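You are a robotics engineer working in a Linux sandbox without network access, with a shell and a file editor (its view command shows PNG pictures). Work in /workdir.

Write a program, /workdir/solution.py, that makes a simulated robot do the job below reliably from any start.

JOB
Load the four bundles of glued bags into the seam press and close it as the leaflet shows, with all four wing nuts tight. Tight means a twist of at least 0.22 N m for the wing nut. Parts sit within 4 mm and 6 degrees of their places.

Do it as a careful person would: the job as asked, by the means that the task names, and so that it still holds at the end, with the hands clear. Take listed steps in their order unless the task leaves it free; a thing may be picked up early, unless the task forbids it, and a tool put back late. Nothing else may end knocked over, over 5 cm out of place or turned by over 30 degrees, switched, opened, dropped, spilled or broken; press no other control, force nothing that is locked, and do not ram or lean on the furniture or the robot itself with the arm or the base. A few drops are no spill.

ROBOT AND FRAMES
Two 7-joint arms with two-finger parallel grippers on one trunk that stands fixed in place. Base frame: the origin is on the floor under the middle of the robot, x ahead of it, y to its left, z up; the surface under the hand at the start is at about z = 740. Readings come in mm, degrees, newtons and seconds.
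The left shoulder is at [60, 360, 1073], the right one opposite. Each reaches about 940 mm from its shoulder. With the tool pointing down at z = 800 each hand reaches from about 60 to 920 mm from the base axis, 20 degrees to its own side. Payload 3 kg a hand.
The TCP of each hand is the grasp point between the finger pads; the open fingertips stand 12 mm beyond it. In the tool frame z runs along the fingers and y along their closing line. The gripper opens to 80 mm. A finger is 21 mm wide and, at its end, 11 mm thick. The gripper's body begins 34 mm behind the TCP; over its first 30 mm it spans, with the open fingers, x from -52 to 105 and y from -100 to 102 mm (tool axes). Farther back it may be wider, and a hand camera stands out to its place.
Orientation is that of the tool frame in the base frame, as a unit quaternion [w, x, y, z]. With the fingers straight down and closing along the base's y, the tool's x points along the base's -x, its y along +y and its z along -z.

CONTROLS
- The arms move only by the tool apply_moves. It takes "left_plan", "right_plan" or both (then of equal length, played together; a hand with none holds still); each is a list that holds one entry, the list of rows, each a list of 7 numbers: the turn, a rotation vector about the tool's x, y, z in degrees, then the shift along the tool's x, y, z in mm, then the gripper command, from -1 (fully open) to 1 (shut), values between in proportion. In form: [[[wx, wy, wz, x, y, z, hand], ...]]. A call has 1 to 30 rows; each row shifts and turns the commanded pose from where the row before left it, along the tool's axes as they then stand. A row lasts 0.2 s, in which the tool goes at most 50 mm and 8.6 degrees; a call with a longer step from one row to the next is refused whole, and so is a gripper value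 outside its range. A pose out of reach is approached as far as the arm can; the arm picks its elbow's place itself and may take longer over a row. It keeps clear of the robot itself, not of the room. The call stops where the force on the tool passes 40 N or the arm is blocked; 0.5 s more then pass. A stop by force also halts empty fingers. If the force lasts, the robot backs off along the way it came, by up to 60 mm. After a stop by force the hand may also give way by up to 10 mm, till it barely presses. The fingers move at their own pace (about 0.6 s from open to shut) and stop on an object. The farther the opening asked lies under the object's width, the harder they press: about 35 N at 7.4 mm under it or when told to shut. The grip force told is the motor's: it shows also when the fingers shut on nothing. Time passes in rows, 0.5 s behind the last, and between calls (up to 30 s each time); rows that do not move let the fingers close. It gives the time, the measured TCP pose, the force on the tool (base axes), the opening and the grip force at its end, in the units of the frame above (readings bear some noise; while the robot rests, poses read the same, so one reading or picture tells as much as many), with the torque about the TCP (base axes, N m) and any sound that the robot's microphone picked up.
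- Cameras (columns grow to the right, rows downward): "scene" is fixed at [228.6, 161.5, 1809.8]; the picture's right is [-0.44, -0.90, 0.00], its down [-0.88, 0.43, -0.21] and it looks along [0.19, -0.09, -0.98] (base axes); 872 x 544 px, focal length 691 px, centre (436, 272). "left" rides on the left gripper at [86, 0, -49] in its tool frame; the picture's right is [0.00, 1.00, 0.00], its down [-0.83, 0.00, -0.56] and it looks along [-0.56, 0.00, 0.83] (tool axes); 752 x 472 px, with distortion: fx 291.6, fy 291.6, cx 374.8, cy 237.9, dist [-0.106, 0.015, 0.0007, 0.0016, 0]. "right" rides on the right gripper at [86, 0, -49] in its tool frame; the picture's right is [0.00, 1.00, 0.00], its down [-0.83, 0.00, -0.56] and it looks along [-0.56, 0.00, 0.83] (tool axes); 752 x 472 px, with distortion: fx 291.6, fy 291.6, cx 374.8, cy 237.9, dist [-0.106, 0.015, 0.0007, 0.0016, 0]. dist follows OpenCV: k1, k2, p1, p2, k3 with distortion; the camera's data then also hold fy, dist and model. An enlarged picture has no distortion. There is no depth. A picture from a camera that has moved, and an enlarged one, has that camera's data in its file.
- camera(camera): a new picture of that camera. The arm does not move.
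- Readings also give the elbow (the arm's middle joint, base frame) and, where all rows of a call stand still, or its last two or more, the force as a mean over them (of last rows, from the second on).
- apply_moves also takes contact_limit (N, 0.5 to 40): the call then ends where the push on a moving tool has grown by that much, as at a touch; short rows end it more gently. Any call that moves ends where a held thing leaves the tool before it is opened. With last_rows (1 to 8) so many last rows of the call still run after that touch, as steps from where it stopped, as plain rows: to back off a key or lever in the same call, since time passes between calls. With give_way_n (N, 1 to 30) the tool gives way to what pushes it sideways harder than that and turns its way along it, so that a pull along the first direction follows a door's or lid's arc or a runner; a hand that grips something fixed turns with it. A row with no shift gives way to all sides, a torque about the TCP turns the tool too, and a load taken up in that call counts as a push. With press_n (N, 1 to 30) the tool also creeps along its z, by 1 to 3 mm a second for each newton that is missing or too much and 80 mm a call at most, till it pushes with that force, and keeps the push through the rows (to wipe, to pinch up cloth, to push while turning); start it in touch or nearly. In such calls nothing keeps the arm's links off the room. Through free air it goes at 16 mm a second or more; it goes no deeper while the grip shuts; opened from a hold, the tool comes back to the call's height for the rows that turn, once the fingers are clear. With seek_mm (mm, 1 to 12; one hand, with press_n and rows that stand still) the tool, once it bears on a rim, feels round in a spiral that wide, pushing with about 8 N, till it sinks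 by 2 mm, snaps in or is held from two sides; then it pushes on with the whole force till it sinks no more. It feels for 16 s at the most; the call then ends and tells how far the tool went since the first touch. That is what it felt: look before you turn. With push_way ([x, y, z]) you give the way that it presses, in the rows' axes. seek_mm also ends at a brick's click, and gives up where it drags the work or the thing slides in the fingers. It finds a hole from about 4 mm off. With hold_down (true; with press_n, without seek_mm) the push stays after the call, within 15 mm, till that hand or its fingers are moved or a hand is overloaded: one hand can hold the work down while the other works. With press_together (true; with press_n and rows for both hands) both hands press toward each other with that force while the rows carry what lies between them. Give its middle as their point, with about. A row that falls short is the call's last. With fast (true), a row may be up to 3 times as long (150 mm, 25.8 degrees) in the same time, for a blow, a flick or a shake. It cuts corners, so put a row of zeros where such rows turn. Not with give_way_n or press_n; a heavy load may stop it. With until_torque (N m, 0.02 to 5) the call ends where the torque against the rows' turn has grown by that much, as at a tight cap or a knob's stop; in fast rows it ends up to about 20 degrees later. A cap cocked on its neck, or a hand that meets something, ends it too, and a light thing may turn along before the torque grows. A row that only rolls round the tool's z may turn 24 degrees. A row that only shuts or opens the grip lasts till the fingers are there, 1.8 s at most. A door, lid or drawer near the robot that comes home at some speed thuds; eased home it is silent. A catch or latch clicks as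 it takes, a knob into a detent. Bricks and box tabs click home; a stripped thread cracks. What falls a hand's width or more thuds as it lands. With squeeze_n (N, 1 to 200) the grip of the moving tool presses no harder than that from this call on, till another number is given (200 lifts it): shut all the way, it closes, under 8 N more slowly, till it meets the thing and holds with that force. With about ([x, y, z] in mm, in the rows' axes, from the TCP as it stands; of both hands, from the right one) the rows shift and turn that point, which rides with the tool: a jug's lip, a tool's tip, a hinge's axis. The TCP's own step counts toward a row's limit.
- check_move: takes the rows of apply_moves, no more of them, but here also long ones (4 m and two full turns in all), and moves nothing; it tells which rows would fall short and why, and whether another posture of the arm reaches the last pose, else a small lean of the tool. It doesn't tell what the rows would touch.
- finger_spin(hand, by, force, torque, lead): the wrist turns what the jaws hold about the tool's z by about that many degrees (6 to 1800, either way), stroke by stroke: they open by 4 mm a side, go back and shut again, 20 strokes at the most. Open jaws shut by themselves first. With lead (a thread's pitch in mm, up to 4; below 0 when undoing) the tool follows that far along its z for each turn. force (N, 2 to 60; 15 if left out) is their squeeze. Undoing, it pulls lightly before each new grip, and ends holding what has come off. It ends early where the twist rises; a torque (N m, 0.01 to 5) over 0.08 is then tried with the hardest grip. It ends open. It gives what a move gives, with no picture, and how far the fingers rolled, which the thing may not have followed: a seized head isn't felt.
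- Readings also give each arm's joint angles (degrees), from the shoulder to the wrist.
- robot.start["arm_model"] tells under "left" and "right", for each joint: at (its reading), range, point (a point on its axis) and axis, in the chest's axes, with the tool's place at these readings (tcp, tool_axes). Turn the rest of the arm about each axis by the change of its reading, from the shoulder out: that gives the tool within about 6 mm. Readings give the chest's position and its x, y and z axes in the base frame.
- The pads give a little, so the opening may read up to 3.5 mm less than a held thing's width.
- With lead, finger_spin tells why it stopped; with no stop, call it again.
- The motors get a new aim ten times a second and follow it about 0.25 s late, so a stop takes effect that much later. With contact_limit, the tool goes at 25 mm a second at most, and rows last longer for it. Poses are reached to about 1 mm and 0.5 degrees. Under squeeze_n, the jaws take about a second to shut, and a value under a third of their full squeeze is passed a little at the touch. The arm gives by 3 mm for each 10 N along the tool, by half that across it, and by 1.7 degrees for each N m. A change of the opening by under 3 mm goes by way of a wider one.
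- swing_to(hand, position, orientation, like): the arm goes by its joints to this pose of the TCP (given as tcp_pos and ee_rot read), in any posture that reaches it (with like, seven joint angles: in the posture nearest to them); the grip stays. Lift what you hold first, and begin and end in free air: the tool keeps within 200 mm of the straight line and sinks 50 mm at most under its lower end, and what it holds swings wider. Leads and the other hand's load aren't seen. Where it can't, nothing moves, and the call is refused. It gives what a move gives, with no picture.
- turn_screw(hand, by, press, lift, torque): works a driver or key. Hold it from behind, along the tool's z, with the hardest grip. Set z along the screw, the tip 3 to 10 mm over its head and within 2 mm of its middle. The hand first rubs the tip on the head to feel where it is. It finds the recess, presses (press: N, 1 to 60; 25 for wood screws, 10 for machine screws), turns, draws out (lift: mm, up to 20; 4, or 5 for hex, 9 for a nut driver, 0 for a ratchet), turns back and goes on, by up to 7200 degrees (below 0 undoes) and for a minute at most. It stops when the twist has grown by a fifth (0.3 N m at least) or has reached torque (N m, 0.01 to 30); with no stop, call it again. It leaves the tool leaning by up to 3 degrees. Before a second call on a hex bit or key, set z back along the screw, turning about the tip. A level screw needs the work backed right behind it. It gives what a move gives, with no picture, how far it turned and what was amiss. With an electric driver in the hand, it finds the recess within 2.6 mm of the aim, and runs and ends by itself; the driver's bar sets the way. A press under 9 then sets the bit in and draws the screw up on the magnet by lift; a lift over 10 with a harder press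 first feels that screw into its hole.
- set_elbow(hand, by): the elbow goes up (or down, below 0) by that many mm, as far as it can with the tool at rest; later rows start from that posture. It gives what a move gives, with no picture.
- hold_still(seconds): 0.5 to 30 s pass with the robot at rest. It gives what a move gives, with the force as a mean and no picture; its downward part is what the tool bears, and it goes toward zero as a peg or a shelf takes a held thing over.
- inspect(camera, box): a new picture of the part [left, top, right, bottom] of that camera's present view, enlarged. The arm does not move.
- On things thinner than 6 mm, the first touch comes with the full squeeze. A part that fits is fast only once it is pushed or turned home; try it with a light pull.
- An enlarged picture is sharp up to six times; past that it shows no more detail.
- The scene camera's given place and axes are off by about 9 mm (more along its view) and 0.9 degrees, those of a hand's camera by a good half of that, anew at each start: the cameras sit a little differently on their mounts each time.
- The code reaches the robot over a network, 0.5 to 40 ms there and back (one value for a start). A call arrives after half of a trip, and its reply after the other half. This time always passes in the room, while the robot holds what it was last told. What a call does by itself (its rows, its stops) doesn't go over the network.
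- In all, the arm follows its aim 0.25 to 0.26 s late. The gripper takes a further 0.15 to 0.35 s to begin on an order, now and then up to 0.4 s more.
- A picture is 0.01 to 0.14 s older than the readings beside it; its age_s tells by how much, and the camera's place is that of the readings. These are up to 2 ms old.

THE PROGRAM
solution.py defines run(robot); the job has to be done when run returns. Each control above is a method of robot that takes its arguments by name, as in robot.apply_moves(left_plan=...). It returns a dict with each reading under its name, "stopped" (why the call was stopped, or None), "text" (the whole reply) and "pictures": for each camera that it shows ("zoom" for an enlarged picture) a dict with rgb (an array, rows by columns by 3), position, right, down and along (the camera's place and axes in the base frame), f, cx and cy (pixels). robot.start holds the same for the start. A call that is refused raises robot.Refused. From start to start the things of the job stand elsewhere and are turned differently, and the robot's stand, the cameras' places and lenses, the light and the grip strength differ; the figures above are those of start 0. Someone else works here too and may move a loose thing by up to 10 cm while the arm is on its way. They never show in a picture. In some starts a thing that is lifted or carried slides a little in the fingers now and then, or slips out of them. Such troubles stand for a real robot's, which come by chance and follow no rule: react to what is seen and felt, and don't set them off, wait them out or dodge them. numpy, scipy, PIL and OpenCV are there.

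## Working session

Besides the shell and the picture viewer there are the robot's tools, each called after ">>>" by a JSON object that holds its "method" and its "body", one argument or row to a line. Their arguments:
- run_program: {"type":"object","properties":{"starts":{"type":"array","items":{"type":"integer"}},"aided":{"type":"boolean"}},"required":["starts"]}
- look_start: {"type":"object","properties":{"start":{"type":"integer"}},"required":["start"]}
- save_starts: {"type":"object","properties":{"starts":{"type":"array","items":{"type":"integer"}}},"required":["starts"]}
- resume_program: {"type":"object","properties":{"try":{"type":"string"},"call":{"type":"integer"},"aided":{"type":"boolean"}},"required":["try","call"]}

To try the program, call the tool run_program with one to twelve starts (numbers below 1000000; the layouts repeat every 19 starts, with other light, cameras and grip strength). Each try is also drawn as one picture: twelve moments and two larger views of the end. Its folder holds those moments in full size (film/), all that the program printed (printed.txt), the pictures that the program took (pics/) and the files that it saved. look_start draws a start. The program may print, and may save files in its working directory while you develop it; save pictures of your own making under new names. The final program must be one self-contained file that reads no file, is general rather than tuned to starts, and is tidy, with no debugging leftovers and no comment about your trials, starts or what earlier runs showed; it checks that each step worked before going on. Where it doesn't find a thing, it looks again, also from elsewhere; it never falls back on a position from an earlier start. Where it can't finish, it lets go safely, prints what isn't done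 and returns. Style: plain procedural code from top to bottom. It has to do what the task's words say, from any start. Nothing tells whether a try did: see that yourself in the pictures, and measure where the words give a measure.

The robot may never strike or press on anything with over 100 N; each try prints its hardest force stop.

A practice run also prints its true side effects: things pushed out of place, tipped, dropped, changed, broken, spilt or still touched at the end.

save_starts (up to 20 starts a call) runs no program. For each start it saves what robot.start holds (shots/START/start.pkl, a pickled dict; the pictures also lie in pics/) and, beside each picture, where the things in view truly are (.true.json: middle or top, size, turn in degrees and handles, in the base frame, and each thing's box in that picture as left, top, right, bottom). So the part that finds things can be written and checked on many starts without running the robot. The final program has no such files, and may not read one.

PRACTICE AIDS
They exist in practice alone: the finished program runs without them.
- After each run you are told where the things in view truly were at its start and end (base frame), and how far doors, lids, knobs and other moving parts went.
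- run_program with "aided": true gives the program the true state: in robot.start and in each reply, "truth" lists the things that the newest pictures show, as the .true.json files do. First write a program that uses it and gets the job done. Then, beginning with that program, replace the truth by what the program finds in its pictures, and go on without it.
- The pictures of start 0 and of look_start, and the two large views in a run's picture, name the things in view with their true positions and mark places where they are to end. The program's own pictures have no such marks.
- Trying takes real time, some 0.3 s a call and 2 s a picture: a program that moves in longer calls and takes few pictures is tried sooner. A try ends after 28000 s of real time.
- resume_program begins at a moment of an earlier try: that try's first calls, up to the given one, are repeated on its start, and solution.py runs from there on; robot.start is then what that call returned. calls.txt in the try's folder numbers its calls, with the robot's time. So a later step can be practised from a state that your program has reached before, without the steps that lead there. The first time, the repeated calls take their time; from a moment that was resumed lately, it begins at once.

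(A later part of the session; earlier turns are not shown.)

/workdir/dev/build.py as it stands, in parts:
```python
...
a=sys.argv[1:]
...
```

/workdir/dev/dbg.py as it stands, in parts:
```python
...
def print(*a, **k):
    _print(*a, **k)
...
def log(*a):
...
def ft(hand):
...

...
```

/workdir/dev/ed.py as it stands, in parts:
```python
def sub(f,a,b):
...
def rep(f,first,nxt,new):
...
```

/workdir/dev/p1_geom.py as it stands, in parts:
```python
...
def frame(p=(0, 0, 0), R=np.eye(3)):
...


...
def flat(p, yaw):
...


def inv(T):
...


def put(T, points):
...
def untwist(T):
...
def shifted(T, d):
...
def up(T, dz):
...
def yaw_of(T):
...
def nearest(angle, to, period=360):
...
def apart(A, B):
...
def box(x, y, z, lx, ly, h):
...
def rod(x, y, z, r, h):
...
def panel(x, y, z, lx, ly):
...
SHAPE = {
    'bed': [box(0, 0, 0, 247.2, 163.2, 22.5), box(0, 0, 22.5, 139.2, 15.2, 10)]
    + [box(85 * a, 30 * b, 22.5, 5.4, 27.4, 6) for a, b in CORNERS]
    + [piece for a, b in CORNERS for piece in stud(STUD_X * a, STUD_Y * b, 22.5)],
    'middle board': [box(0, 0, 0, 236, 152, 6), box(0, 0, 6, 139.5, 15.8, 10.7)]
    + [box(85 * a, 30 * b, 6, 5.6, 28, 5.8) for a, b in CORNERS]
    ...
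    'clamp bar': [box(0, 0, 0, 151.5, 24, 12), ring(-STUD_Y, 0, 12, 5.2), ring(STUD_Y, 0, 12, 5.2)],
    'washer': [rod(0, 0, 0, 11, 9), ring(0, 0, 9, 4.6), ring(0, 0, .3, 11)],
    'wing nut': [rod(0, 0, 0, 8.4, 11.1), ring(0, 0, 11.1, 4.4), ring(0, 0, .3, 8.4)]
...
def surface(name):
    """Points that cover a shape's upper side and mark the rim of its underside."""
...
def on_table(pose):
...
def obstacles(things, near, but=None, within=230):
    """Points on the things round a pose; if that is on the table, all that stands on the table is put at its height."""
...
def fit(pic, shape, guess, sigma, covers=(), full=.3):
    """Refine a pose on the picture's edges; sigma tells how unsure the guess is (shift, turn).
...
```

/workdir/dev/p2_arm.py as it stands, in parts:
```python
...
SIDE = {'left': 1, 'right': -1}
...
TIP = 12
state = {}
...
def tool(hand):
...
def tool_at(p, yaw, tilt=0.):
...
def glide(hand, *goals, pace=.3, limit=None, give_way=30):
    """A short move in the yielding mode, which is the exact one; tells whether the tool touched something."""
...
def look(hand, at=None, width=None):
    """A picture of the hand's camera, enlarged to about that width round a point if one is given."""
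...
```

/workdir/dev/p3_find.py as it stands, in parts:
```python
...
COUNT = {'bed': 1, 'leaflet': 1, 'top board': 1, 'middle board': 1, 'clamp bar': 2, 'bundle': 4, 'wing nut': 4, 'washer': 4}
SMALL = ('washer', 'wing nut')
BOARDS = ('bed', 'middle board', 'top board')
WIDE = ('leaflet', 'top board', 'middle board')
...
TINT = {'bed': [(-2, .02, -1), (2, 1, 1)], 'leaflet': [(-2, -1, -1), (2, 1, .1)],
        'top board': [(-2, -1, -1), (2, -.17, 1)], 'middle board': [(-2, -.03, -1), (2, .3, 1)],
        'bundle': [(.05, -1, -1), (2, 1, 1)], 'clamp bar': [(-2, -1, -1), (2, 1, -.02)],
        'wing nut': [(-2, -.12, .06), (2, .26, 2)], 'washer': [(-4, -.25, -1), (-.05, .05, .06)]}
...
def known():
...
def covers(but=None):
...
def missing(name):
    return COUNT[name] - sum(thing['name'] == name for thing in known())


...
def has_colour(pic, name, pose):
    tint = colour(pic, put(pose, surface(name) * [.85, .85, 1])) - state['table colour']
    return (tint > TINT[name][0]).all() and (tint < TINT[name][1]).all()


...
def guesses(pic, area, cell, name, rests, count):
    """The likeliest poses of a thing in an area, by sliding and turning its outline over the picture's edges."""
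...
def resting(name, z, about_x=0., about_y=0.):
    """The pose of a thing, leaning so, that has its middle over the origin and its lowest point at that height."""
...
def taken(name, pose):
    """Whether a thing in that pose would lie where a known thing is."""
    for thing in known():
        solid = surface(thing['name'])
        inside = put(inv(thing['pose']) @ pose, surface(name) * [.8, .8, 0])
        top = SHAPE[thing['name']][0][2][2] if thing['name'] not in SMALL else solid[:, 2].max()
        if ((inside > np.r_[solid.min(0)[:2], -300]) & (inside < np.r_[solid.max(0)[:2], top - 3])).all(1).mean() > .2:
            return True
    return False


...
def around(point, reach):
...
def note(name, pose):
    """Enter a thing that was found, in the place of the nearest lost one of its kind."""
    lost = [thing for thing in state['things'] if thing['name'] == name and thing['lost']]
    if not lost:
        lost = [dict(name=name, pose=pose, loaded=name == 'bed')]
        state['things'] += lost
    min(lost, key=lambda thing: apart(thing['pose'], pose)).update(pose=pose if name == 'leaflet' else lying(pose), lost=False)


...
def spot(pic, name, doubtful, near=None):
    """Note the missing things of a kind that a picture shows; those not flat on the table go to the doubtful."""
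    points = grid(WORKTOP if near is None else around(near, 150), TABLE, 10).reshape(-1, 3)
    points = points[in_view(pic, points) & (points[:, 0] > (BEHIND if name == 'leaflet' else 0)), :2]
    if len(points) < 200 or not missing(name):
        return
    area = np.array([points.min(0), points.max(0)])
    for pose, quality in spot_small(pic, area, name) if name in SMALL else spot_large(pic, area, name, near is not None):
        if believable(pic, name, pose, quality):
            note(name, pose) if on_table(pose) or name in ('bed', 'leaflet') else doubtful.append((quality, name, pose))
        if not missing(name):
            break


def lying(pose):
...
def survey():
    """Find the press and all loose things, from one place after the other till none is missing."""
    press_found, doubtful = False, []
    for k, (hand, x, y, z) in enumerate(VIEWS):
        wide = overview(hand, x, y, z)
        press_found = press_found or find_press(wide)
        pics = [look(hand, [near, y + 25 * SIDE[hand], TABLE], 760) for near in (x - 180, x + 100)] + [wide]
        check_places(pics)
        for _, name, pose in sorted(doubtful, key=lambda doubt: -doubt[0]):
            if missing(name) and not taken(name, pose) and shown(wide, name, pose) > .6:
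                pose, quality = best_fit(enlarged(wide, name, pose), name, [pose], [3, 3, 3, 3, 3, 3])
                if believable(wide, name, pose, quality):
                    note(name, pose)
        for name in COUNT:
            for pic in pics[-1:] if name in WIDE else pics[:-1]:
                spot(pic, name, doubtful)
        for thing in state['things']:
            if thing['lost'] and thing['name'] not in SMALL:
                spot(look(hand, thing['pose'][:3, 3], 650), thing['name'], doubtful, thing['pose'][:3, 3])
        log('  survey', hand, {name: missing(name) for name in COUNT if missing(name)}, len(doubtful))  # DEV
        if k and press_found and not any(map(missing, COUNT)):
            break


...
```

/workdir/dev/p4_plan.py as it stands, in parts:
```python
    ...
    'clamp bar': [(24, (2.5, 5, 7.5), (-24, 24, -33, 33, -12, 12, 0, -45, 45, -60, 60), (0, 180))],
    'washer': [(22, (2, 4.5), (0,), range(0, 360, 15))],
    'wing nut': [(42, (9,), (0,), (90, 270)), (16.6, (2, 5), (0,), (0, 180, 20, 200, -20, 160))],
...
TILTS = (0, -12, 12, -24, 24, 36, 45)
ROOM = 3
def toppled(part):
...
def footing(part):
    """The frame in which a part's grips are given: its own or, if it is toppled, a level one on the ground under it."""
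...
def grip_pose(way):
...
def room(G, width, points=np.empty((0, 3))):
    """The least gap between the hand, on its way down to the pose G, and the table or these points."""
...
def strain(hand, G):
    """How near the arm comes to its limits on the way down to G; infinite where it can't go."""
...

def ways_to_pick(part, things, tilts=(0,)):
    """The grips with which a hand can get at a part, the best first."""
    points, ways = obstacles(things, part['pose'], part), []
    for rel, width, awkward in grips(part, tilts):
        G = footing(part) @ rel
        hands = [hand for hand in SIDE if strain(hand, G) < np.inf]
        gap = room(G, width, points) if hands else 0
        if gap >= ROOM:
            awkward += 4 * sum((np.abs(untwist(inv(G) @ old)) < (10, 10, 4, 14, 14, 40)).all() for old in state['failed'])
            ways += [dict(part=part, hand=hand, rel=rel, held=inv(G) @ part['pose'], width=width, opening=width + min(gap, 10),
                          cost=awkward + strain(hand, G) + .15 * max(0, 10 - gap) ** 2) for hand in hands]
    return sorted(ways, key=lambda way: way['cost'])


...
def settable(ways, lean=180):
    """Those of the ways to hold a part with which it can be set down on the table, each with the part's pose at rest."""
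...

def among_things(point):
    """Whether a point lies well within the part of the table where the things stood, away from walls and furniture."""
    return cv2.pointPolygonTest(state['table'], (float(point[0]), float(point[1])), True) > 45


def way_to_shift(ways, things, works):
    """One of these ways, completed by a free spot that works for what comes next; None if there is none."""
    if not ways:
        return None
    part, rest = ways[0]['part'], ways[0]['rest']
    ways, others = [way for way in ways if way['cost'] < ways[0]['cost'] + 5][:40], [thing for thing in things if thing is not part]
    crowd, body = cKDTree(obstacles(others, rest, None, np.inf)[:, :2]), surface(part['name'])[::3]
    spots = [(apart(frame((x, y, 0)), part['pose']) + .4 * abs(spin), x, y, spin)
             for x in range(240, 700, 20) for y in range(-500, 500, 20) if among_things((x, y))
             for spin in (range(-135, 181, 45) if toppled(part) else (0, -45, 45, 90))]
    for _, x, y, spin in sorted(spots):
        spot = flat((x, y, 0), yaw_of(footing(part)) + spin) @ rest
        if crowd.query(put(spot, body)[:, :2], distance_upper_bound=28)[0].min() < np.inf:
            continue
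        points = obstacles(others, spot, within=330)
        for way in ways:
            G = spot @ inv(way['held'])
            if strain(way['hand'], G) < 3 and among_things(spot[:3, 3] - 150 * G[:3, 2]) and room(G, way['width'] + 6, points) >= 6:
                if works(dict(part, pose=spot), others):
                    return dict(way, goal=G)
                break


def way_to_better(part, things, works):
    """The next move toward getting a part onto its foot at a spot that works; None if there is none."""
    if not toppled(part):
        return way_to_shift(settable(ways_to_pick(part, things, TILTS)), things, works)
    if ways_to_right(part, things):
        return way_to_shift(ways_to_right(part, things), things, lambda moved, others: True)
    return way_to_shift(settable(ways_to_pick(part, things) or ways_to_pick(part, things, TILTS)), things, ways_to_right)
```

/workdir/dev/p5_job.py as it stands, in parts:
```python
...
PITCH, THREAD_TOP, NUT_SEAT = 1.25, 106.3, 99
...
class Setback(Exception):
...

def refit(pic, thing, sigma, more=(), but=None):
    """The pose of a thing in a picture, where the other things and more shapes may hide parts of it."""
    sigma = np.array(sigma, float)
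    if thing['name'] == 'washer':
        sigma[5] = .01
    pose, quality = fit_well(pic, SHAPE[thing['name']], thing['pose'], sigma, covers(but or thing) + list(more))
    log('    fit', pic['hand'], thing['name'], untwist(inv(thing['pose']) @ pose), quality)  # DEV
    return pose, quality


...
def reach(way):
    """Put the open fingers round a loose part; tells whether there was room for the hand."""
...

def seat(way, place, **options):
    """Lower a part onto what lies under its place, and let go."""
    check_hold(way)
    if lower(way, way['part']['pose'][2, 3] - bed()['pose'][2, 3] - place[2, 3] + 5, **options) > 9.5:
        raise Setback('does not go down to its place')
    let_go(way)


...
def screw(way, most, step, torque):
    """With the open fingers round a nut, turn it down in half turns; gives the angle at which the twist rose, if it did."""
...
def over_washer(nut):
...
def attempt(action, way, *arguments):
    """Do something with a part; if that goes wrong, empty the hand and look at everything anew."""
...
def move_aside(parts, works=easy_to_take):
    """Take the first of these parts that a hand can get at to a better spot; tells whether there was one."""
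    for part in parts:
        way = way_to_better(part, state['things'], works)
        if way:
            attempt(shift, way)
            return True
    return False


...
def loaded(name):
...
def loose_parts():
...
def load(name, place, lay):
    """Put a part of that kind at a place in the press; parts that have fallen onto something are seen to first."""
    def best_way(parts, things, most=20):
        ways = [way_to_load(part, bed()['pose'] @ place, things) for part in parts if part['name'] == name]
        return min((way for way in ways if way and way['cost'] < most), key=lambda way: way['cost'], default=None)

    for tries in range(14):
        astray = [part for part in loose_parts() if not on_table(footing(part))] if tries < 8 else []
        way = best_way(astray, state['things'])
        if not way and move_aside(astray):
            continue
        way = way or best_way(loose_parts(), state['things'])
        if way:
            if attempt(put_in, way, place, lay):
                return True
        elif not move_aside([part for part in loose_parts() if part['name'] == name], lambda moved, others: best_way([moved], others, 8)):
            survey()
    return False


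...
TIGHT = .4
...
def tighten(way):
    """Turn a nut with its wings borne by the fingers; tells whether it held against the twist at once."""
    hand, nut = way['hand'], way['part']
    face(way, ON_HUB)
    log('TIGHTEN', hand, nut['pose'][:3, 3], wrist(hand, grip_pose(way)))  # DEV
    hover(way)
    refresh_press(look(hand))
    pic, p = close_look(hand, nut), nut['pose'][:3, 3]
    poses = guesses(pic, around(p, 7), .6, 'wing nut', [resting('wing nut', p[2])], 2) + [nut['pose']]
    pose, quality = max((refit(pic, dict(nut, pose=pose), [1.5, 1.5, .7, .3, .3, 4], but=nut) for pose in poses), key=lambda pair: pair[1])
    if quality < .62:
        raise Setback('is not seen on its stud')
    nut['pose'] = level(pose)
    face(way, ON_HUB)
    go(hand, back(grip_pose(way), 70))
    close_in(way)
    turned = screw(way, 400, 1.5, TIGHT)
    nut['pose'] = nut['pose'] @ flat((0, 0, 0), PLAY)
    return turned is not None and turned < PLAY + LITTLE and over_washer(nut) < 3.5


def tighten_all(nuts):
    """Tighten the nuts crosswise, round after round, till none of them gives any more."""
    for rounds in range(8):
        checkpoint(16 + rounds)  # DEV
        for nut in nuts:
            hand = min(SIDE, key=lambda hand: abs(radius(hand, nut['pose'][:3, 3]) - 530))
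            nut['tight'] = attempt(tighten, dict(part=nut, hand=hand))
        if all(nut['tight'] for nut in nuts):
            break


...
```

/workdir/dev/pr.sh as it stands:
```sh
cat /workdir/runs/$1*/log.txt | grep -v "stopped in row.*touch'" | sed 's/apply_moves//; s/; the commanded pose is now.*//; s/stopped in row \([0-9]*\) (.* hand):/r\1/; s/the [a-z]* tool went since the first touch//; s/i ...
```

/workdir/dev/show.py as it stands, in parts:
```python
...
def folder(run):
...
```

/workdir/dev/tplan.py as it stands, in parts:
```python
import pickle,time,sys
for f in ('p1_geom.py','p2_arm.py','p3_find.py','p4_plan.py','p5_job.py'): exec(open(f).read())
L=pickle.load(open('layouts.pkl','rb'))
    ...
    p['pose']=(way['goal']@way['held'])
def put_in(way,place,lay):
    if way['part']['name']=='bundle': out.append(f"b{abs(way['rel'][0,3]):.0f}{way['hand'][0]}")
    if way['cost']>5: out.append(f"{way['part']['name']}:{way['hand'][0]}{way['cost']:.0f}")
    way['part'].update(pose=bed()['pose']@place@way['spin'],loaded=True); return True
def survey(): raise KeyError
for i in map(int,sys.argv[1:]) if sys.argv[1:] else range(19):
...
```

View /workdir/pics/a.png

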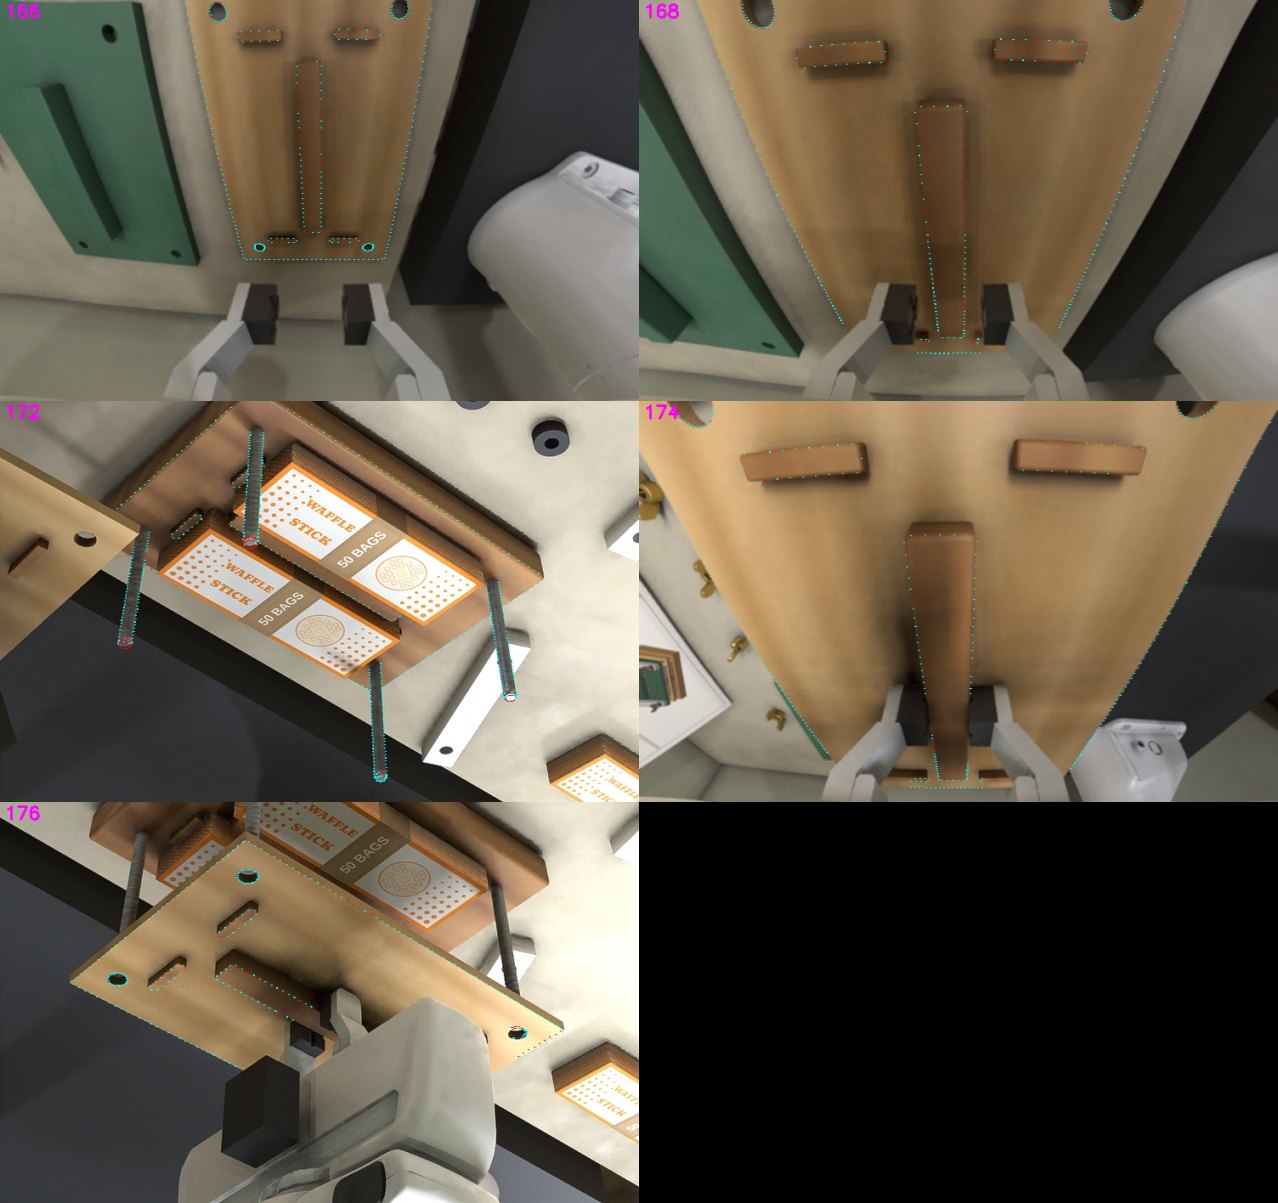

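```bash
cd /workdir/dev; mkdir -p old/043; cp p*.py old/043/; cat ed.py; cat build.py; python - <<'E'
from ed import *
sub('p1_geom.py', """    'washer': [rod(0, 0, 0, 11, 9)""", """    'bar on edge': [box(0, 0, 0, 151.5, 12, 24), panel(0, 0, .3, 151.5, 12)],
    'washer': [rod(0, 0, 0, 11, 9)""")
f='p3_find.py'
sub(f, """SMALL = ('washer', 'wing nut')
""", """KIND = {**{name: name for name in COUNT}, 'bar on edge': 'clamp bar'}
SMALL = ('washer', 'wing nut')
""")
sub(f, """    return COUNT[name] - sum(thing['name'] == name for thing in known())""", """    return COUNT[KIND[name]] - sum(KIND[thing['name']] == KIND[name] for thing in known())""")
sub(f, """    return (tint > TINT[name][0]).all() and (tint < TINT[name][1]).all()""", """    least, most = TINT[KIND[name]]
    return (tint > least).all() and (tint < most).all()""")
sub(f, '''    """Whether a thing in that pose would lie where a known thing is."""
    for thing in known():
''', '''    """Whether a thing in that pose would lie where a known thing is, or is only that thing seen again."""
    for thing in known():
        if KIND[thing['name']] == KIND[name] and name not in SMALL and not thing['loaded'] and apart(thing['pose'], pose) < 20 \\
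                and abs(nearest(yaw_of(inv(thing['pose']) @ pose), 0, 180)) < 6 and not on_table(pose):
            return True
''')
sub(f, """if thing['name'] == name and thing['lost']]
    if not lost:""", """if KIND[thing['name']] == KIND[name] and thing['lost']]
    if not lost:""")
sub(f, """.update(pose=pose if name == 'leaflet' else lying(pose), lost=False)""", """.update(
        name=name, pose=pose if name == 'leaflet' else lying(pose), lost=False)""")
sub(f, """        for name in COUNT:
            for pic in pics[-1:]""", """        for name in KIND if state['started'] else COUNT:
            for pic in pics[-1:]""")
sub(f, """spot(look(hand, thing['pose'][:3, 3], 650), thing['name'], doubtful""", """spot(look(hand, thing['pose'][:3, 3], 650), KIND[thing['name']], doubtful""")
sub(f, """            note(name, pose) if on_table(pose) or name in ('bed', 'leaflet') else doubtful.append((quality, name, pose))
""", """            if on_table(pose) or name in ('bed', 'leaflet'):
                note(name, pose)
            else:
                doubtful.append((quality, name, pose))
""")
f='p4_plan.py'
sub(f, """    'washer': [(22, (2, 4.5)""", """    'bar on edge': [(12, (13,), (0, -24, 24, -45, 45), (0, 180))],
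    'washer': [(22, (2, 4.5)""")
sub(f, '''def way_to_better(part, things, works):
    """The next move toward getting a part onto its foot at a spot that works; None if there is none."""
    if not toppled(part):
        return way_to_shift(settable(ways_to_pick(part, things, TILTS)), things, works)
''', '''def way_to_push(part, things):
    """How the shut fingers can tip over a bar that is on edge, or slide a part lengthwise to where it can be picked."""
    on_edge, others = part['name'] == 'bar on edge', [thing for thing in things if thing is not part]
    points, ways = obstacles(others, part['pose'], within=400), []
    for heading, length in product((90, 270), (22,)) if on_edge else product((0, 180), (40, 70, 100, 140)):
        ahead = part['pose'] @ flat((0, 0, 0), heading)
        half = put(inv(ahead) @ part['pose'], surface(part['name'])).max(0)
        x, y, _ = put(inv(ahead), points).T
        moved = dict(part, pose=shifted(part['pose'], length * ahead[:3, 0]))
        if ((0 < x) & (x < half[0] + length + 4) & (np.abs(y) < half[1] - 1)).any() \\
                or not (on_edge or among_things(moved['pose'][:3, 3]) and ways_to_pick(moved, others)):
            continue
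        for spin, hand in product((0, 180), SIDE):
            G = ahead @ tool_at((-half[0] - 18, 0, TIP + (16 if on_edge else 4)), spin)
            stroke = ahead[:3, :3] @ (length + 7, 0, 6 * on_edge)
            path = [shifted(G, t * stroke) for t in np.linspace(0, 1, 9)]
            cost = max(strain(hand, T) for T in path) + length / 50 + 4 * failures(G)
            if cost < np.inf and min(room(T, 10, points) for T in path) >= ROOM:
                ways.append(dict(part=part, hand=hand, rel=inv(part['pose']) @ G, width=0, opening=10, stroke=stroke, cost=cost))
    return min(ways, key=lambda way: way['cost'], default=None)


def way_to_better(part, things, works):
    """The next move toward getting a part onto its foot at a spot that works; None if there is none."""
    if part['name'] == 'bar on edge':
        return way_to_push(part, things) or way_to_shift(settable(ways_to_pick(part, things, TILTS)), things, way_to_push)
    if not toppled(part):
        ways = ways_to_pick(part, things, TILTS)
        if not ways and on_table(part['pose']) and part['name'] not in SMALL:
            return way_to_push(part, things)
        return way_to_shift(settable(ways), things, works)
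''')
sub(f, """            awkward += 4 * sum((np.abs(untwist(inv(G) @ old)) < (10, 10, 4, 14, 14, 40)).all() for old in state['failed'])
""", """            awkward += 4 * failures(G)
""")
sub(f, '''def ways_to_pick(part''', '''def failures(G):
    """How often a grip like this one has gone wrong."""
    return sum((np.abs(untwist(inv(G) @ old)) < (10, 10, 4, 14, 14, 40)).all() for old in state['failed'])


def ways_to_pick(part''')
f='p5_job.py'
sub(f, '''def seat(way, place''', '''def push(way):
    """Push a part with the shut fingers, and look where it has come to lie."""
    hand, part = way['hand'], way['part']
    log('PUSH', way['stroke'])  # DEV
    if reach(way):
        start = tool(hand)
        if glide(hand, shifted(start, way['stroke']), pace=.1, limit=12):
            state['failed'].append(start)
        log('  pushed', (tool(hand) - start)[:3, 3], ft(hand))  # DEV
        glide(hand, up(shifted(tool(hand), -4 * way['stroke'] / np.linalg.norm(way['stroke'])), 30), pace=.2)
        part['lost'] = True
        survey()


def seat(way, place''')
sub(f, """            attempt(shift, way)""", """            attempt(push if 'stroke' in way else shift, way)""")
sub(f, """        astray = [part for part in loose_parts() if not on_table(footing(part))] if tries < 8 else []
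""", """        wanted = [part for part in loose_parts() if KIND[part['name']] == name]
        astray = [part for part in loose_parts() if not on_table(footing(part))] if tries < 8 else []
""")
sub(f, """        way = way or best_way(loose_parts(), state['things'])
""", """        way = way or best_way(wanted, state['things'])
""")
sub(f, """        elif not move_aside([part for part in loose_parts() if part['name'] == name], lambda moved, others: best_way([moved], others, 8)):
            survey()
""", """        elif not (move_aside(wanted, lambda moved, others: best_way([moved], others, 8)) or move_aside(neighbours(wanted))):
            survey()
""")
sub(f, '''def put_in(way''', '''def neighbours(parts):
    """The loose parts that lie close to any of these, the nearest first."""
    gaps = [(cKDTree(put(part['pose'], surface(part['name']))).query(put(other['pose'], surface(other['name'])))[0].min(), other)
            for part in parts for other in loose_parts() if other is not part]
    return [other for gap, other in sorted(gaps, key=lambda pair: pair[0]) if gap < 25]


def put_in(way''')
sub(f, """    poses = guesses(pic, around(p, 7), .6, 'wing nut', [resting('wing nut', p[2])], 2) + [nut['pose']]
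    pose, quality = max((refit(pic, dict(nut, pose=pose), [1.5, 1.5, .7, .3, .3, 4], but=nut) for pose in poses), key=lambda pair: pair[1])
""", """    hub = guesses(pic, around(p, 7), .6, 'wing nut', [resting('wing nut', p[2])], 1)[0]
    poses = [hub @ flat((0, 0, 0), yaw) for yaw in range(0, 180, 15)] + [nut['pose']]
    pose, quality = max((fit(pic, SHAPE['wing nut'], pose, [1.5, 1.5, 1, .3, .3, 6], covers(nut)) for pose in poses), key=lambda pair: pair[1])
    log('    nut', untwist(inv(nut['pose']) @ pose), quality, over_washer(dict(pose=pose)))  # DEV
""")
sub(f, """    turned = screw(way, 400, 1.5, TIGHT)""", """    turned = screw(way, 400 + 360 * max(0, over_washer(nut) - 2) / PITCH, 1.5, TIGHT)""")
sub(f, """    for rounds in range(8):""", """    for rounds in range(12):""")
sub(f, '''def refit(pic, thing, sigma, more=(), but=None):''', '''def refit(pic, thing, sigma, more=()):''')
sub(f, '''covers(but or thing)''', '''covers(thing)''')
E
python build.py; cat tplan.py | head -60
```

```text
def sub(f,a,b):
    s=open(f).read(); assert s.count(a)==1,(f,a,s.count(a)); open(f,'w').write(s.replace(a,b))
def rep(f,first,nxt,new):
    s=open(f).read(); assert s.count(first)==1,(f,first); a=s.index(first); b=s.index(nxt,a+5) if nxt else len(s)
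    open(f,'w').write(s[:a]+new+s[b:])
import sys,pickle,base64,zlib,os
from show import folder
# build.py [aid] [RUN:STEP] [extra.py]
a=sys.argv[1:]
parts=['p1_geom.py','dbg.py','p2_arm.py','p3_aid.py' if 'aid' in a else 'p3_find.py','p4_plan.py','p5_job.py']+[x for x in a if x.endswith('.py')]
if 'final' in a: parts.remove('dbg.py')
s=''.join(open(p).read()+('\n\n' if p=='p1_geom.py' else '') for p in parts)
if 'final' in a:
    s=''.join(l for l in s.splitlines(True) if not l.rstrip().endswith('# DEV'))
    import re; s=re.sub(r'\n{4,}','\n\n\n',s)
for x in a:
    if ':' in x:
        run,k=x.split(':')
        b=pickle.load(open(folder(run)+'/points.pkl','rb'))[int(k)]
        s=s.replace('SAVED = None','SAVED = %r'%base64.b64encode(zlib.compress(b)))
        print('resume',os.path.basename(folder(run)),'call',pickle.loads(b)['calls'])
open('../solution.py','w').write(s)
compile(s,'s','exec')
import pickle,time,sys
for f in ('p1_geom.py','p2_arm.py','p3_find.py','p4_plan.py','p5_job.py'): exec(open(f).read())
L=pickle.load(open('layouts.pkl','rb'))
def shift(way):
    p=way['part']; out.append(f"[shift {p['name']} {p['pose'][:2,3].round().tolist()} -> {(way['goal']@way['held'])[:2,3].round().tolist()} {way['hand'][0]} c{way['cost']:.1f} g{way['opening']-way['width']:.1f} t{lean_of(way['rel']):.0f}]")
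    p['pose']=(way['goal']@way['held'])
def put_in(way,place,lay):
    if way['part']['name']=='bundle': out.append(f"b{abs(way['rel'][0,3]):.0f}{way['hand'][0]}")
    if way['cost']>5: out.append(f"{way['part']['name']}:{way['hand'][0]}{way['cost']:.0f}")
    way['part'].update(pose=bed()['pose']@place@way['spin'],loaded=True); return True
def survey(): raise KeyError
for i in map(int,sys.argv[1:]) if sys.argv[1:] else range(19):
    t0=time.time(); things=[]; out=[]
    for n,T in L[i]:
        if not any(t['name']==n and apart(t['pose'],T)<5 for t in things): things.append(dict(name=n,pose=T,loaded=n=='bed',lost=False))
    things.sort(key=lambda t:t['name']!='bed')
    state.update(things=things,failed=[],table=cv2.convexHull(obstacles(things,np.eye(4),None,np.inf)[:,:2].astype(np.float32)))
    choose_first_pocket()
    for k,(name,place,lay) in enumerate(STEPS):
        if k<3: clear_round_press()
        if not any(p['name']==name for p in loose_parts()): continue
        try: load(name,place,lay)
        except KeyError: out.append('NONE '+name)
    print(i,round(time.time()-t0,1),' '.join(out).replace('.0','').replace('shift ','')[:420],flush=True)
```

```bash
cd /workdir/dev; export OMP_NUM_THREADS=1; python - <<'E'
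from ed import *
f='p4_plan.py'
sub(f, """        moved = dict(part, pose=shifted(part['pose'], length * ahead[:3, 0]))
""", """        moved = dict(part, name=KIND[part['name']], pose=shifted(part['pose'], length * ahead[:3, 0]))
""")
sub(f, """product((90, 270), (22,))""", """product((90, 270), (20,))""")
sub(f, """(x < half[0] + length + 4)""", """(x < half[0] + length + 6)""")
sub(f, """                ways.append(dict(part=part, hand=hand, rel=inv(part['pose']) @ G, width=0, opening=10, stroke=stroke, cost=cost))
""", """                ways.append(dict(part=part, hand=hand, rel=inv(part['pose']) @ G, width=0, opening=10, cost=cost,
                                 stroke=stroke, moved=moved))
""")
sub('p5_job.py', """        part['lost'] = True
        survey()
""", """        part.update(way['moved'], lost=True)
        survey()
""")
E
cat > t44.py <<'E'
import pickle,time,sys
from show import load as loadp, folder
for f in ('p1_geom.py','p2_arm.py','p3_find.py','p4_plan.py','p5_job.py'): exec(open(f).read())
log=lambda *a: print(*a)
np.set_printoptions(precision=2,suppress=True)
state.update(pickle.load(open(folder('43.70')+'/state.pkl','rb')))
for p in loose_parts():
    if p['name']=='bundle':
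        t=time.time(); w=way_to_better(p,state['things'],lambda a,b:True)
        print(p['pose'][:3,3], w and (w['hand'],w['cost'],w['stroke'],grip_pose(w)[:3,3]),time.time()-t, [n['name'] for n in neighbours([p])])
P={p['call']:p for p in loadp('43.65')}
pts=pickle.load(open(folder('43.65')+'/points.pkl','rb'))
for c,k,p in ((744,16,(339.38,-109.78,845.73)),(827,17,(340.48,-110.45,844.15)),(900,18,(341.01,-112.88,845.7))):
    state.update(pickle.loads(pts[k])); pic=P[c]; p=np.array(p)
    nut=min(loaded('wing nut'),key=lambda n:apart(n['pose'],frame(p)))
    t=time.time()
    hub = guesses(pic, around(p, 7), .6, 'wing nut', [resting('wing nut', p[2])], 1)[0]
    r=[fit(pic, SHAPE['wing nut'], hub @ flat((0, 0, 0), yaw), [1.5, 1.5, 1, .3, .3, 6], covers(nut)) for yaw in range(0,180,15)]
    print(c,hub[:3,3],[(round(nearest(yaw_of(T),0,180)),round(float(q),2)) for T,q in r],max(r,key=lambda a:a[1])[0][:3,3],time.time()-t)
E
python t44.py; python build.py 43.70:3
```

```text
[ 493.76 -321.5   737.8 ] None 0.21077847480773926 ['bundle']
[ 428.2  -284.47  738.73] None 0.11858153343200684 ['bundle']
744 [ 341.38 -111.38  845.73] [(5, 0.58), (23, 0.69), (36, 0.9), (48, 0.65), (62, 0.61), (86, 0.6), (-85, 0.6), (-59, 0.6), (-49, 0.59), (-36, 0.61), (-30, 0.61), (-1, 0.58)] [ 341.84 -111.3   845.31] 1.8484606742858887
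827 [ 340.68 -112.05  844.15] [(-4, 0.61), (22, 0.69), (36, 0.9), (36, 0.91), (62, 0.61), (85, 0.58), (-77, 0.59), (-69, 0.57), (-49, 0.6), (-38, 0.61), (-36, 0.6), (-4, 0.62)] [ 341.13 -112.22  843.5 ] 2.5817885398864746
900 [ 340.61 -110.28  845.7 ] [(19, 0.63), (36, 0.92), (36, 0.94), (36, 0.93), (70, 0.55), (86, 0.59), (-85, 0.59), (-67, 0.6), (-46, 0.62), (-49, 0.53), (-33, 0.63), (-12, 0.6)] [ 340.59 -110.62  845.1 ] 1.8939123153686523
resume 043_start70 call 243
```

```bash
cd /workdir/dev; export OMP_NUM_THREADS=1; cat > t45.py <<'E'
import pickle,time,sys
from show import load as loadp, folder
for f in ('p1_geom.py','p2_arm.py','p3_find.py','p4_plan.py','p5_job.py'): exec(open(f).read())
np.set_printoptions(precision=2,suppress=True)
state.update(pickle.load(open(folder('43.70')+'/state.pkl','rb')))
things=state['things']
for part in loose_parts():
  if part['name']=='bundle':
    others=[t for t in things if t is not part]
    points=obstacles(others, part['pose'], within=400)
    for heading, length in product((0, 180), (40, 70, 100, 140)):
        ahead = part['pose'] @ flat((0, 0, 0), heading)
        half = put(inv(ahead) @ part['pose'], surface(part['name'])).max(0)
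        x, y, _ = put(inv(ahead), points).T
        moved = dict(part, name=KIND[part['name']], pose=shifted(part['pose'], length * ahead[:3, 0]))
        hit=((0 < x) & (x < half[0] + length + 6) & (np.abs(y) < half[1] - 1))
        o=[]
        for spin, hand in product((0, 180), SIDE):
            G = ahead @ tool_at((-half[0] - 18, 0, TIP + 4), spin)
            path = [shifted(G, t * ahead[:3,0]*(length+7)) for t in np.linspace(0, 1, 9)]
            o.append((round(float(max(strain(hand, T) for T in path)),1),round(float(min(room(T, 10, points) for T in path)),1)))
        print(part['pose'][:2,3],moved['pose'][:2,3],hit.sum(),among_things(moved['pose'][:3,3]),len(ways_to_pick(moved,others)),o)
E
python t45.py
```

```text
[ 493.76 -321.5 ] [ 495.51 -281.54] 0 True 0 [(inf, 12.1), (0.0, 12.1), (inf, 12.1), (2.3, 12.1)]
[ 493.76 -321.5 ] [ 496.82 -251.57] 0 True 0 [(inf, 11.5), (0.0, 11.5), (inf, 11.5), (2.6, 11.5)]
[ 493.76 -321.5 ] [ 498.14 -221.6 ] 0 True 0 [(inf, 10.9), (0.0, 10.9), (inf, 10.9), (2.9, 10.9)]
[ 493.76 -321.5 ] [ 499.89 -181.64] 0 True 0 [(inf, 10.1), (0.0, 10.1), (inf, 10.1), (inf, 10.1)]
[ 493.76 -321.5 ] [ 492.   -361.46] 0 False 3 [(1.9, 8.8), (inf, 8.8), (inf, 8.8), (0.0, 8.8)]
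[ 493.76 -321.5 ] [ 490.69 -391.43] 0 False 5 [(inf, 8.8), (inf, 8.8), (inf, 8.8), (0.0, 8.8)]
[ 493.76 -321.5 ] [ 489.38 -421.41] 0 False 7 [(inf, 8.8), (inf, 8.8), (inf, 8.8), (0.0, 8.8)]
[ 493.76 -321.5 ] [ 487.63 -461.37] 0 False 8 [(inf, 8.8), (inf, 8.8), (inf, 8.8), (0.0, 8.8)]
[ 428.2  -284.47] [ 430.79 -244.56] 43 True 0 [(inf, 11.4), (0.0, 11.4), (inf, 11.4), (2.8, 11.4)]
[ 428.2  -284.47] [ 432.74 -214.62] 125 True 1 [(inf, 10.8), (0.0, 10.8), (inf, 10.8), (inf, 10.8)]
[ 428.2  -284.47] [ 434.69 -184.68] 191 True 1 [(inf, 10.1), (0.0, 10.1), (inf, 10.1), (inf, 10.1)]
[ 428.2  -284.47] [ 437.29 -144.77] 269 True 0 [(inf, 9.8), (0.0, 9.8), (inf, 6.8), (inf, 6.8)]
[ 428.2  -284.47] [ 425.6  -324.39] 0 True 0 [(0.0, -24.6), (inf, -24.6), (inf, -24.6), (0.0, -24.6)]
[ 428.2  -284.47] [ 423.65 -354.33] 0 False 0 [(0.2, -24.6), (inf, -24.6), (inf, -24.6), (0.0, -24.6)]
[ 428.2  -284.47] [ 421.7  -384.26] 0 False 2 [(1.2, -24.6), (inf, -24.6), (inf, -24.6), (0.0, -24.6)]
[ 428.2  -284.47] [ 419.11 -424.18] 0 False 5 [(inf, -24.6), (inf, -24.6), (inf, -24.6), (0.0, -24.6)]
```

```bash
cd /workdir/dev; export OMP_NUM_THREADS=1; python - <<'E'
from ed import *
f='p4_plan.py'
rep(f, 'def way_to_push(part', 'def way_to_better', '''def within_reach(name, things):
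    """How many loose parts of a kind a hand can get at."""
    return sum(bool(ways_to_pick(part, things)) for part in things if part['name'] == name and not part['loaded'])


def way_to_push(part, things):
    """How the shut fingers can tip over a bar that is on edge, or slide a part lengthwise so that a hand can get at one more."""
    name, others = part['name'], [thing for thing in things if thing is not part]
    on_edge, points, ways = name == 'bar on edge', obstacles(others, part['pose'], within=400), []
    for heading, length in product((90, 270), (20,)) if on_edge else product((0, 180), (40, 70, 100, 140)):
        ahead = part['pose'] @ flat((0, 0, 0), heading)
        half = put(inv(ahead) @ part['pose'], surface(name)).max(0)
        x, y, _ = put(inv(ahead), points).T
        moved = dict(part, name=KIND[name], pose=shifted(part['pose'], length * ahead[:3, 0]))
        if ((0 < x) & (x < half[0] + length + 6) & (np.abs(y) < half[1] - 1)).any():
            continue
        if not on_edge and (inside_by(moved['pose'][:3, 3]) < 0 or within_reach(name, others + [moved]) <= within_reach(name, things)):
            continue
        for spin, hand in product((0, 180), SIDE):
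            G = ahead @ tool_at((-half[0] - 18, 0, TIP + (16 if on_edge else 4)), spin)
            stroke = ahead[:3, :3] @ (length + 7, 0, 6 * on_edge)
            path = [shifted(G, t * stroke) for t in np.linspace(0, 1, 9)]
            cost = max(strain(hand, T) for T in path) + length / 50 + 3 * (not among_things(moved['pose'][:3, 3])) + 4 * failures(G)
            if cost < np.inf and min(room(T, 10, points) for T in path) >= ROOM:
                ways.append(dict(part=part, hand=hand, rel=inv(part['pose']) @ G, width=0, opening=10, cost=cost,
                                 stroke=stroke, moved=moved))
    return min(ways, key=lambda way: way['cost'], default=None)


''')
rep(f, 'def among_things', 'def way_to_shift', '''def inside_by(point):
    """How far a point lies within the part of the table where the things stood at first."""
    return cv2.pointPolygonTest(state['table'], (float(point[0]), float(point[1])), True)


def among_things(point):
    """Whether a point lies so far within it that no wall or furniture is near."""
    return inside_by(point) > 45


''')
E
python t44.py | head -2; python build.py 43.70:3
```

```text
[ 493.76 -321.5   737.8 ] ('right', np.float64(2.0439509357433745), array([  4.69, 106.9 ,   0.  ]), array([ 489.46, -419.41,  753.8 ])) 0.740684986114502 ['bundle']
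[ 428.2  -284.47  738.73] None 0.2792985439300537 ['bundle']
resume 043_start70 call 243
```

```bash
cd /workdir/dev; cat > stop.py <<'E'

_checkpoint = checkpoint
def checkpoint(k):
    first = state.setdefault('first step', k)
    _checkpoint(k)
    if k >= first + 2: raise KeyboardInterrupt
E
python build.py 43.70:3 stop.py
```

```text
resume 043_start70 call 243
```

>>> {"method": "resume_program", "body": {
  "try": "043_start70",
  "call": 243
}}

```text
start 70: the program ran to its end; ended at 508 s after 75 calls; force stops 0; side effects: none; picture: runs/044_start70/film.png
truly, at the start (base frame, mm): press bed middle [356.0, -50.0, 794.0], turned -90.0 degrees; glued sleeve bundle middle [321.0, -297.0, 749.0], turned -91.0 degrees; glued sleeve bundle middle [429.0, -283.0, 749.0], turned -94.0 degrees; thin middle board middle [357.0, 309.0, 748.0], turned -88.0 degrees; glued sleeve bundle middle [507.0, -266.0, 749.0], turned 90.0 degrees; glued sleeve bundle middle [706.0, -327.0, 749.0], turned 148.0 degrees; green top board middle [546.0, 354.0, 756.0], turned -85.0 degrees; clamp bar middle [477.0, 15.0, 746.0], turned -6.0 degrees; clamp bar middle [548.0, 44.0, 746.0], turned 12.0 degrees; thick washer middle [326.0, 127.0, 744.0], turned 74.0 degrees; thick washer middle [495.0, 177.0, 744.0], turned -67.0 degrees; thick washer middle [536.0, -85.0, 744.0], turned -176.0 degrees; thick washer middle [562.0, -301.0, 744.0], turned 93.0 degrees; wing nut middle [648.0, 74.0, 751.0], turned -119.0 degrees; wing nut middle [414.0, 138.0, 751.0], turned 66.0 degrees; wing nut middle [552.0, -148.0, 751.0], turned -61.0 degrees
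truly, at the end (base frame, mm): press bed middle [356.0, -50.0, 794.0], turned -90.0 degrees; glued sleeve bundle middle [319.0, -49.0, 797.0], turned -90.0 degrees; thin middle board middle [356.0, -50.0, 790.0], turned -90.0 degrees; glued sleeve bundle middle [394.0, -50.0, 797.0], turned 90.0 degrees; green top board middle [546.0, 354.0, 756.0], turned -85.0 degrees; clamp bar middle [621.0, -181.0, 746.0], turned -51.0 degrees; clamp bar middle [548.0, 44.0, 746.0], turned 12.0 degrees; thick washer middle [320.0, 140.0, 744.0], turned 72.0 degrees; thick washer middle [495.0, 177.0, 744.0], turned -67.0 degrees; thick washer middle [536.0, -85.0, 744.0], turned -176.0 degrees; thick washer middle [562.0, -301.0, 744.0], turned 93.0 degrees; wing nut middle [635.0, 78.0, 751.0], turned -163.0 degrees; wing nut middle [414.0, 138.0, 751.0], turned 66.0 degrees; wing nut middle [552.0, -148.0, 751.0], turned -61.0 degrees; wing nut middle [609.0, -97.0, 751.0], turned -134.0 degrees; press leaflet middle [809.0, -2.0, 873.0], turned -83.0 degrees
ABORT
real 326 MB 137 cpu 8
Not done: 1 x top board to put in, 2 x clamp bar to put in, 4 x washer to put in, 4 x wing nut to put in, 4 x wing nut to tighten.
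```

```bash
cd /workdir/dev; bash pr.sh 044 150 | head -40; grep -n "" ../runs/043_start74/calls.txt | sed -n '455,468p'; python build.py 43.74:6 stop.py
```

```text
[244 386s] STEP 3
[244 386s] PUSH [ 4.17 106.92 0. ]
[244 386s] FETCH bundle right [ 494.09 -319.84 739.78] rel [-98. 0. 16.] 50.42 0.0 open 10 cost 2.04
[251 396s] fit right bundle [-1.7 -0.54 -0.23 -0. -0.01 -0.12] 1.0
[251 396s] fit right washer [-1.29 0.24 -0.49 -0. 0.02 0. ] 0.89
[251 396s] fit right bundle [-0.95 0.12 0.05 -0. 0.02 -0.29] 0.99
[251 396s] gap 23.48
[253 402s] fit right bundle [-0.15 -0.54 -0.13 0. 0. -0.2 ] 1.0
[255 411s] pushed [ 5.3 105.8 0.5] [ 0.1 0.6 -0.8 -0.04 0.03 0.01]
[263 423s] press left [ 2.77 -2.03 -2.86 -0.04 -0.16 0.12] 0.93
[266 423s] spot clamp bar [0.99] [ 620.21 -177.77 738.77] 0.45
[267 423s] spot bundle [1.0] [ 500.36 -219.02 739.09] 0.3
[268 423s] spot bundle [1.0] [ 429.28 -280.98 738.1 ] 0.11
[268 423s] survey left {} 0
[274 430s] spot clamp bar [0.99] [548.63 43.54 737.65] 0.17
[275 430s] spot wing nut [0.91] [635.11 77.08 739.51] 0.13
[275 430s] survey right {} 0
[275 430s] FETCH bundle right [ 428.6 -284.63 738.5 ] rel [-38. 0. 24.] 35.44 0.0 open 65 cost 0.64
[281 443s] press right [ 0.81 -0.22 0.92 -0.01 -0.06 -0.04] 0.84
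[281 443s] fit right bundle [ 0.19 -0.61 0.83 -0.04 -0.01 -0.1 ] 0.94
[281 443s] fit right bundle [ 0.7 -0.9 1.48 0.01 -0.07 0.08] 1.0
[281 443s] gap 12.5
[283 448s] fit right bundle [ 0.58 0.79 -0. 0. 0.02 -0.01] 0.95
[285 453s] opening 54.1 [ 1.3 -0.2 -0.8 0.05 0.05 -0.01]
[289 461s] in hand [ 0.29 0.07 0.68 -0.02 -0.02 -0.08] 1.0
[289 461s] fit right middle board [-2.06 1.34 1.19 -0.01 0.04 0.03] 0.95
[292 467s] left 6.05
[297 472s] fit right middle board [ 0. -0.66 -0.43 0. 0.01 -0.06] 0.99
[297 472s] fit right bundle [ 0.55 -0.85 0.38 0.12 0.02 -0.07] 0.98
[297 472s] STEP 4
[297 472s] FETCH bundle right [ 500.71 -222.86 739.98] rel [-8. 0. 24.] 25.7 0.0 open 65 cost 0.02
[302 478s] press right [-0.86 0.51 -0.18 0.05 0.04 -0.08] 0.83
[302 478s] fit right clamp bar [-1.01 0.8 -0.1 -0. -0.01 -0.26] 0.83
[302 478s] fit right bundle [-0.22 0.92 -0.65 -0.01 0.04 0.08] 0.99
[302 478s] gap 13.9
[304 484s] fit right bundle [ 2.44 -1.02 0.49 0. 0.01 -0.02] 0.99
[306 489s] opening 54.2 [ 0.6 -0.4 2.3 -0.04 0.11 0.03]
[310 497s] in hand [-0.23 -0.05 -0.65 -0.16 0.22 -0.16] 0.99
[310 497s] fit right middle board [ 0.47 -0.56 0.14 0. 0. -0.01] 0.82
[313 502s] left 6.0
455:455 755.3 s apply_moves
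456:456 755.3 s camera
457:457 759.0 s apply_moves
458:458 760.4 s apply_moves
459:459 763.1 s apply_moves
460:460 764.5 s apply_moves
461:461 766.2 s apply_moves
462:462 767.4 s apply_moves
463:463 769.8 s swing_to
464:464 770.8 s hold_still
465:465 774.8 s swing_to
466:466 775.8 s hold_still
467:467 775.8 s camera
468:468 775.9 s inspect
resume 043_start74 call 447
```

>>> {"method": "resume_program", "body": {
  "try": "043_start74",
  "call": 462
}}

```text
start 74: the program ran to its end; ended at 1159 s after 341 calls; force stops 0; side effects: none; picture: runs/045_start74/film.png
truly, at the start (base frame, mm): press bed middle [299.0, -2.0, 794.0], turned -90.0 degrees; glued sleeve bundle middle [258.0, -321.0, 749.0], turned -94.0 degrees; glued sleeve bundle middle [344.0, -336.0, 749.0], turned -86.0 degrees; thin middle board middle [316.0, 286.0, 748.0], turned -91.0 degrees; glued sleeve bundle middle [435.0, -248.0, 749.0], turned -94.0 degrees; glued sleeve bundle middle [531.0, -290.0, 749.0], turned -98.0 degrees; green top board middle [495.0, 283.0, 756.0], turned -90.0 degrees; clamp bar middle [464.0, -42.0, 746.0], turned 1.0 degrees; clamp bar middle [411.0, -25.0, 746.0], turned 1.0 degrees; thick washer middle [549.0, 66.0, 744.0], turned 55.0 degrees; thick washer middle [434.0, 115.0, 744.0], turned -129.0 degrees; thick washer middle [570.0, -405.0, 744.0], turned 170.0 degrees; thick washer middle [627.0, -228.0, 744.0], turned 152.0 degrees; wing nut middle [538.0, 17.0, 751.0], turned 13.0 degrees; wing nut middle [569.0, 121.0, 751.0], turned 21.0 degrees; wing nut middle [539.0, -44.0, 751.0], turned -62.0 degrees
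truly, at the end (base frame, mm): press bed middle [307.0, -2.0, 794.0], turned -89.0 degrees; glued sleeve bundle middle [347.0, 9.0, 776.0], turned -89.0 degrees; glued sleeve bundle middle [338.0, -2.0, 806.0], turned -90.0 degrees; thin middle board middle [307.0, -2.0, 793.0], turned -89.0 degrees; glued sleeve bundle middle [543.0, -316.0, 749.0], turned -90.0 degrees; green top board middle [299.0, 0.0, 865.0], turned -90.0 degrees; clamp bar middle [524.0, -61.0, 746.0], turned -141.0 degrees; clamp bar middle [447.0, -162.0, 746.0], turned 5.0 degrees; thick washer middle [549.0, 66.0, 744.0], turned 55.0 degrees; thick washer middle [440.0, 119.0, 744.0], turned -128.0 degrees; thick washer middle [571.0, -406.0, 744.0], turned 168.0 degrees; thick washer middle [627.0, -228.0, 744.0], turned 152.0 degrees; wing nut middle [538.0, 17.0, 751.0], turned 13.0 degrees; wing nut middle [569.0, 121.0, 751.0], turned 21.0 degrees; wing nut middle [539.0, -44.0, 751.0], turned -62.0 degrees; wing nut middle [344.0, -202.0, 751.0], turned -6.0 degrees
The clamp bar slipped out of the fingers; looking again.
The clamp bar slipped out of the fingers; looking again.
The washer is not where it was seen; looking again.
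The clamp bar was not put in: the studs are not where they were seen; looking again.
ABORT
real 1025 MB 190 cpu 145
Not done: 2 x clamp bar to put in, 4 x washer to put in, 4 x wing nut to put in, 4 x wing nut to tighten.
```

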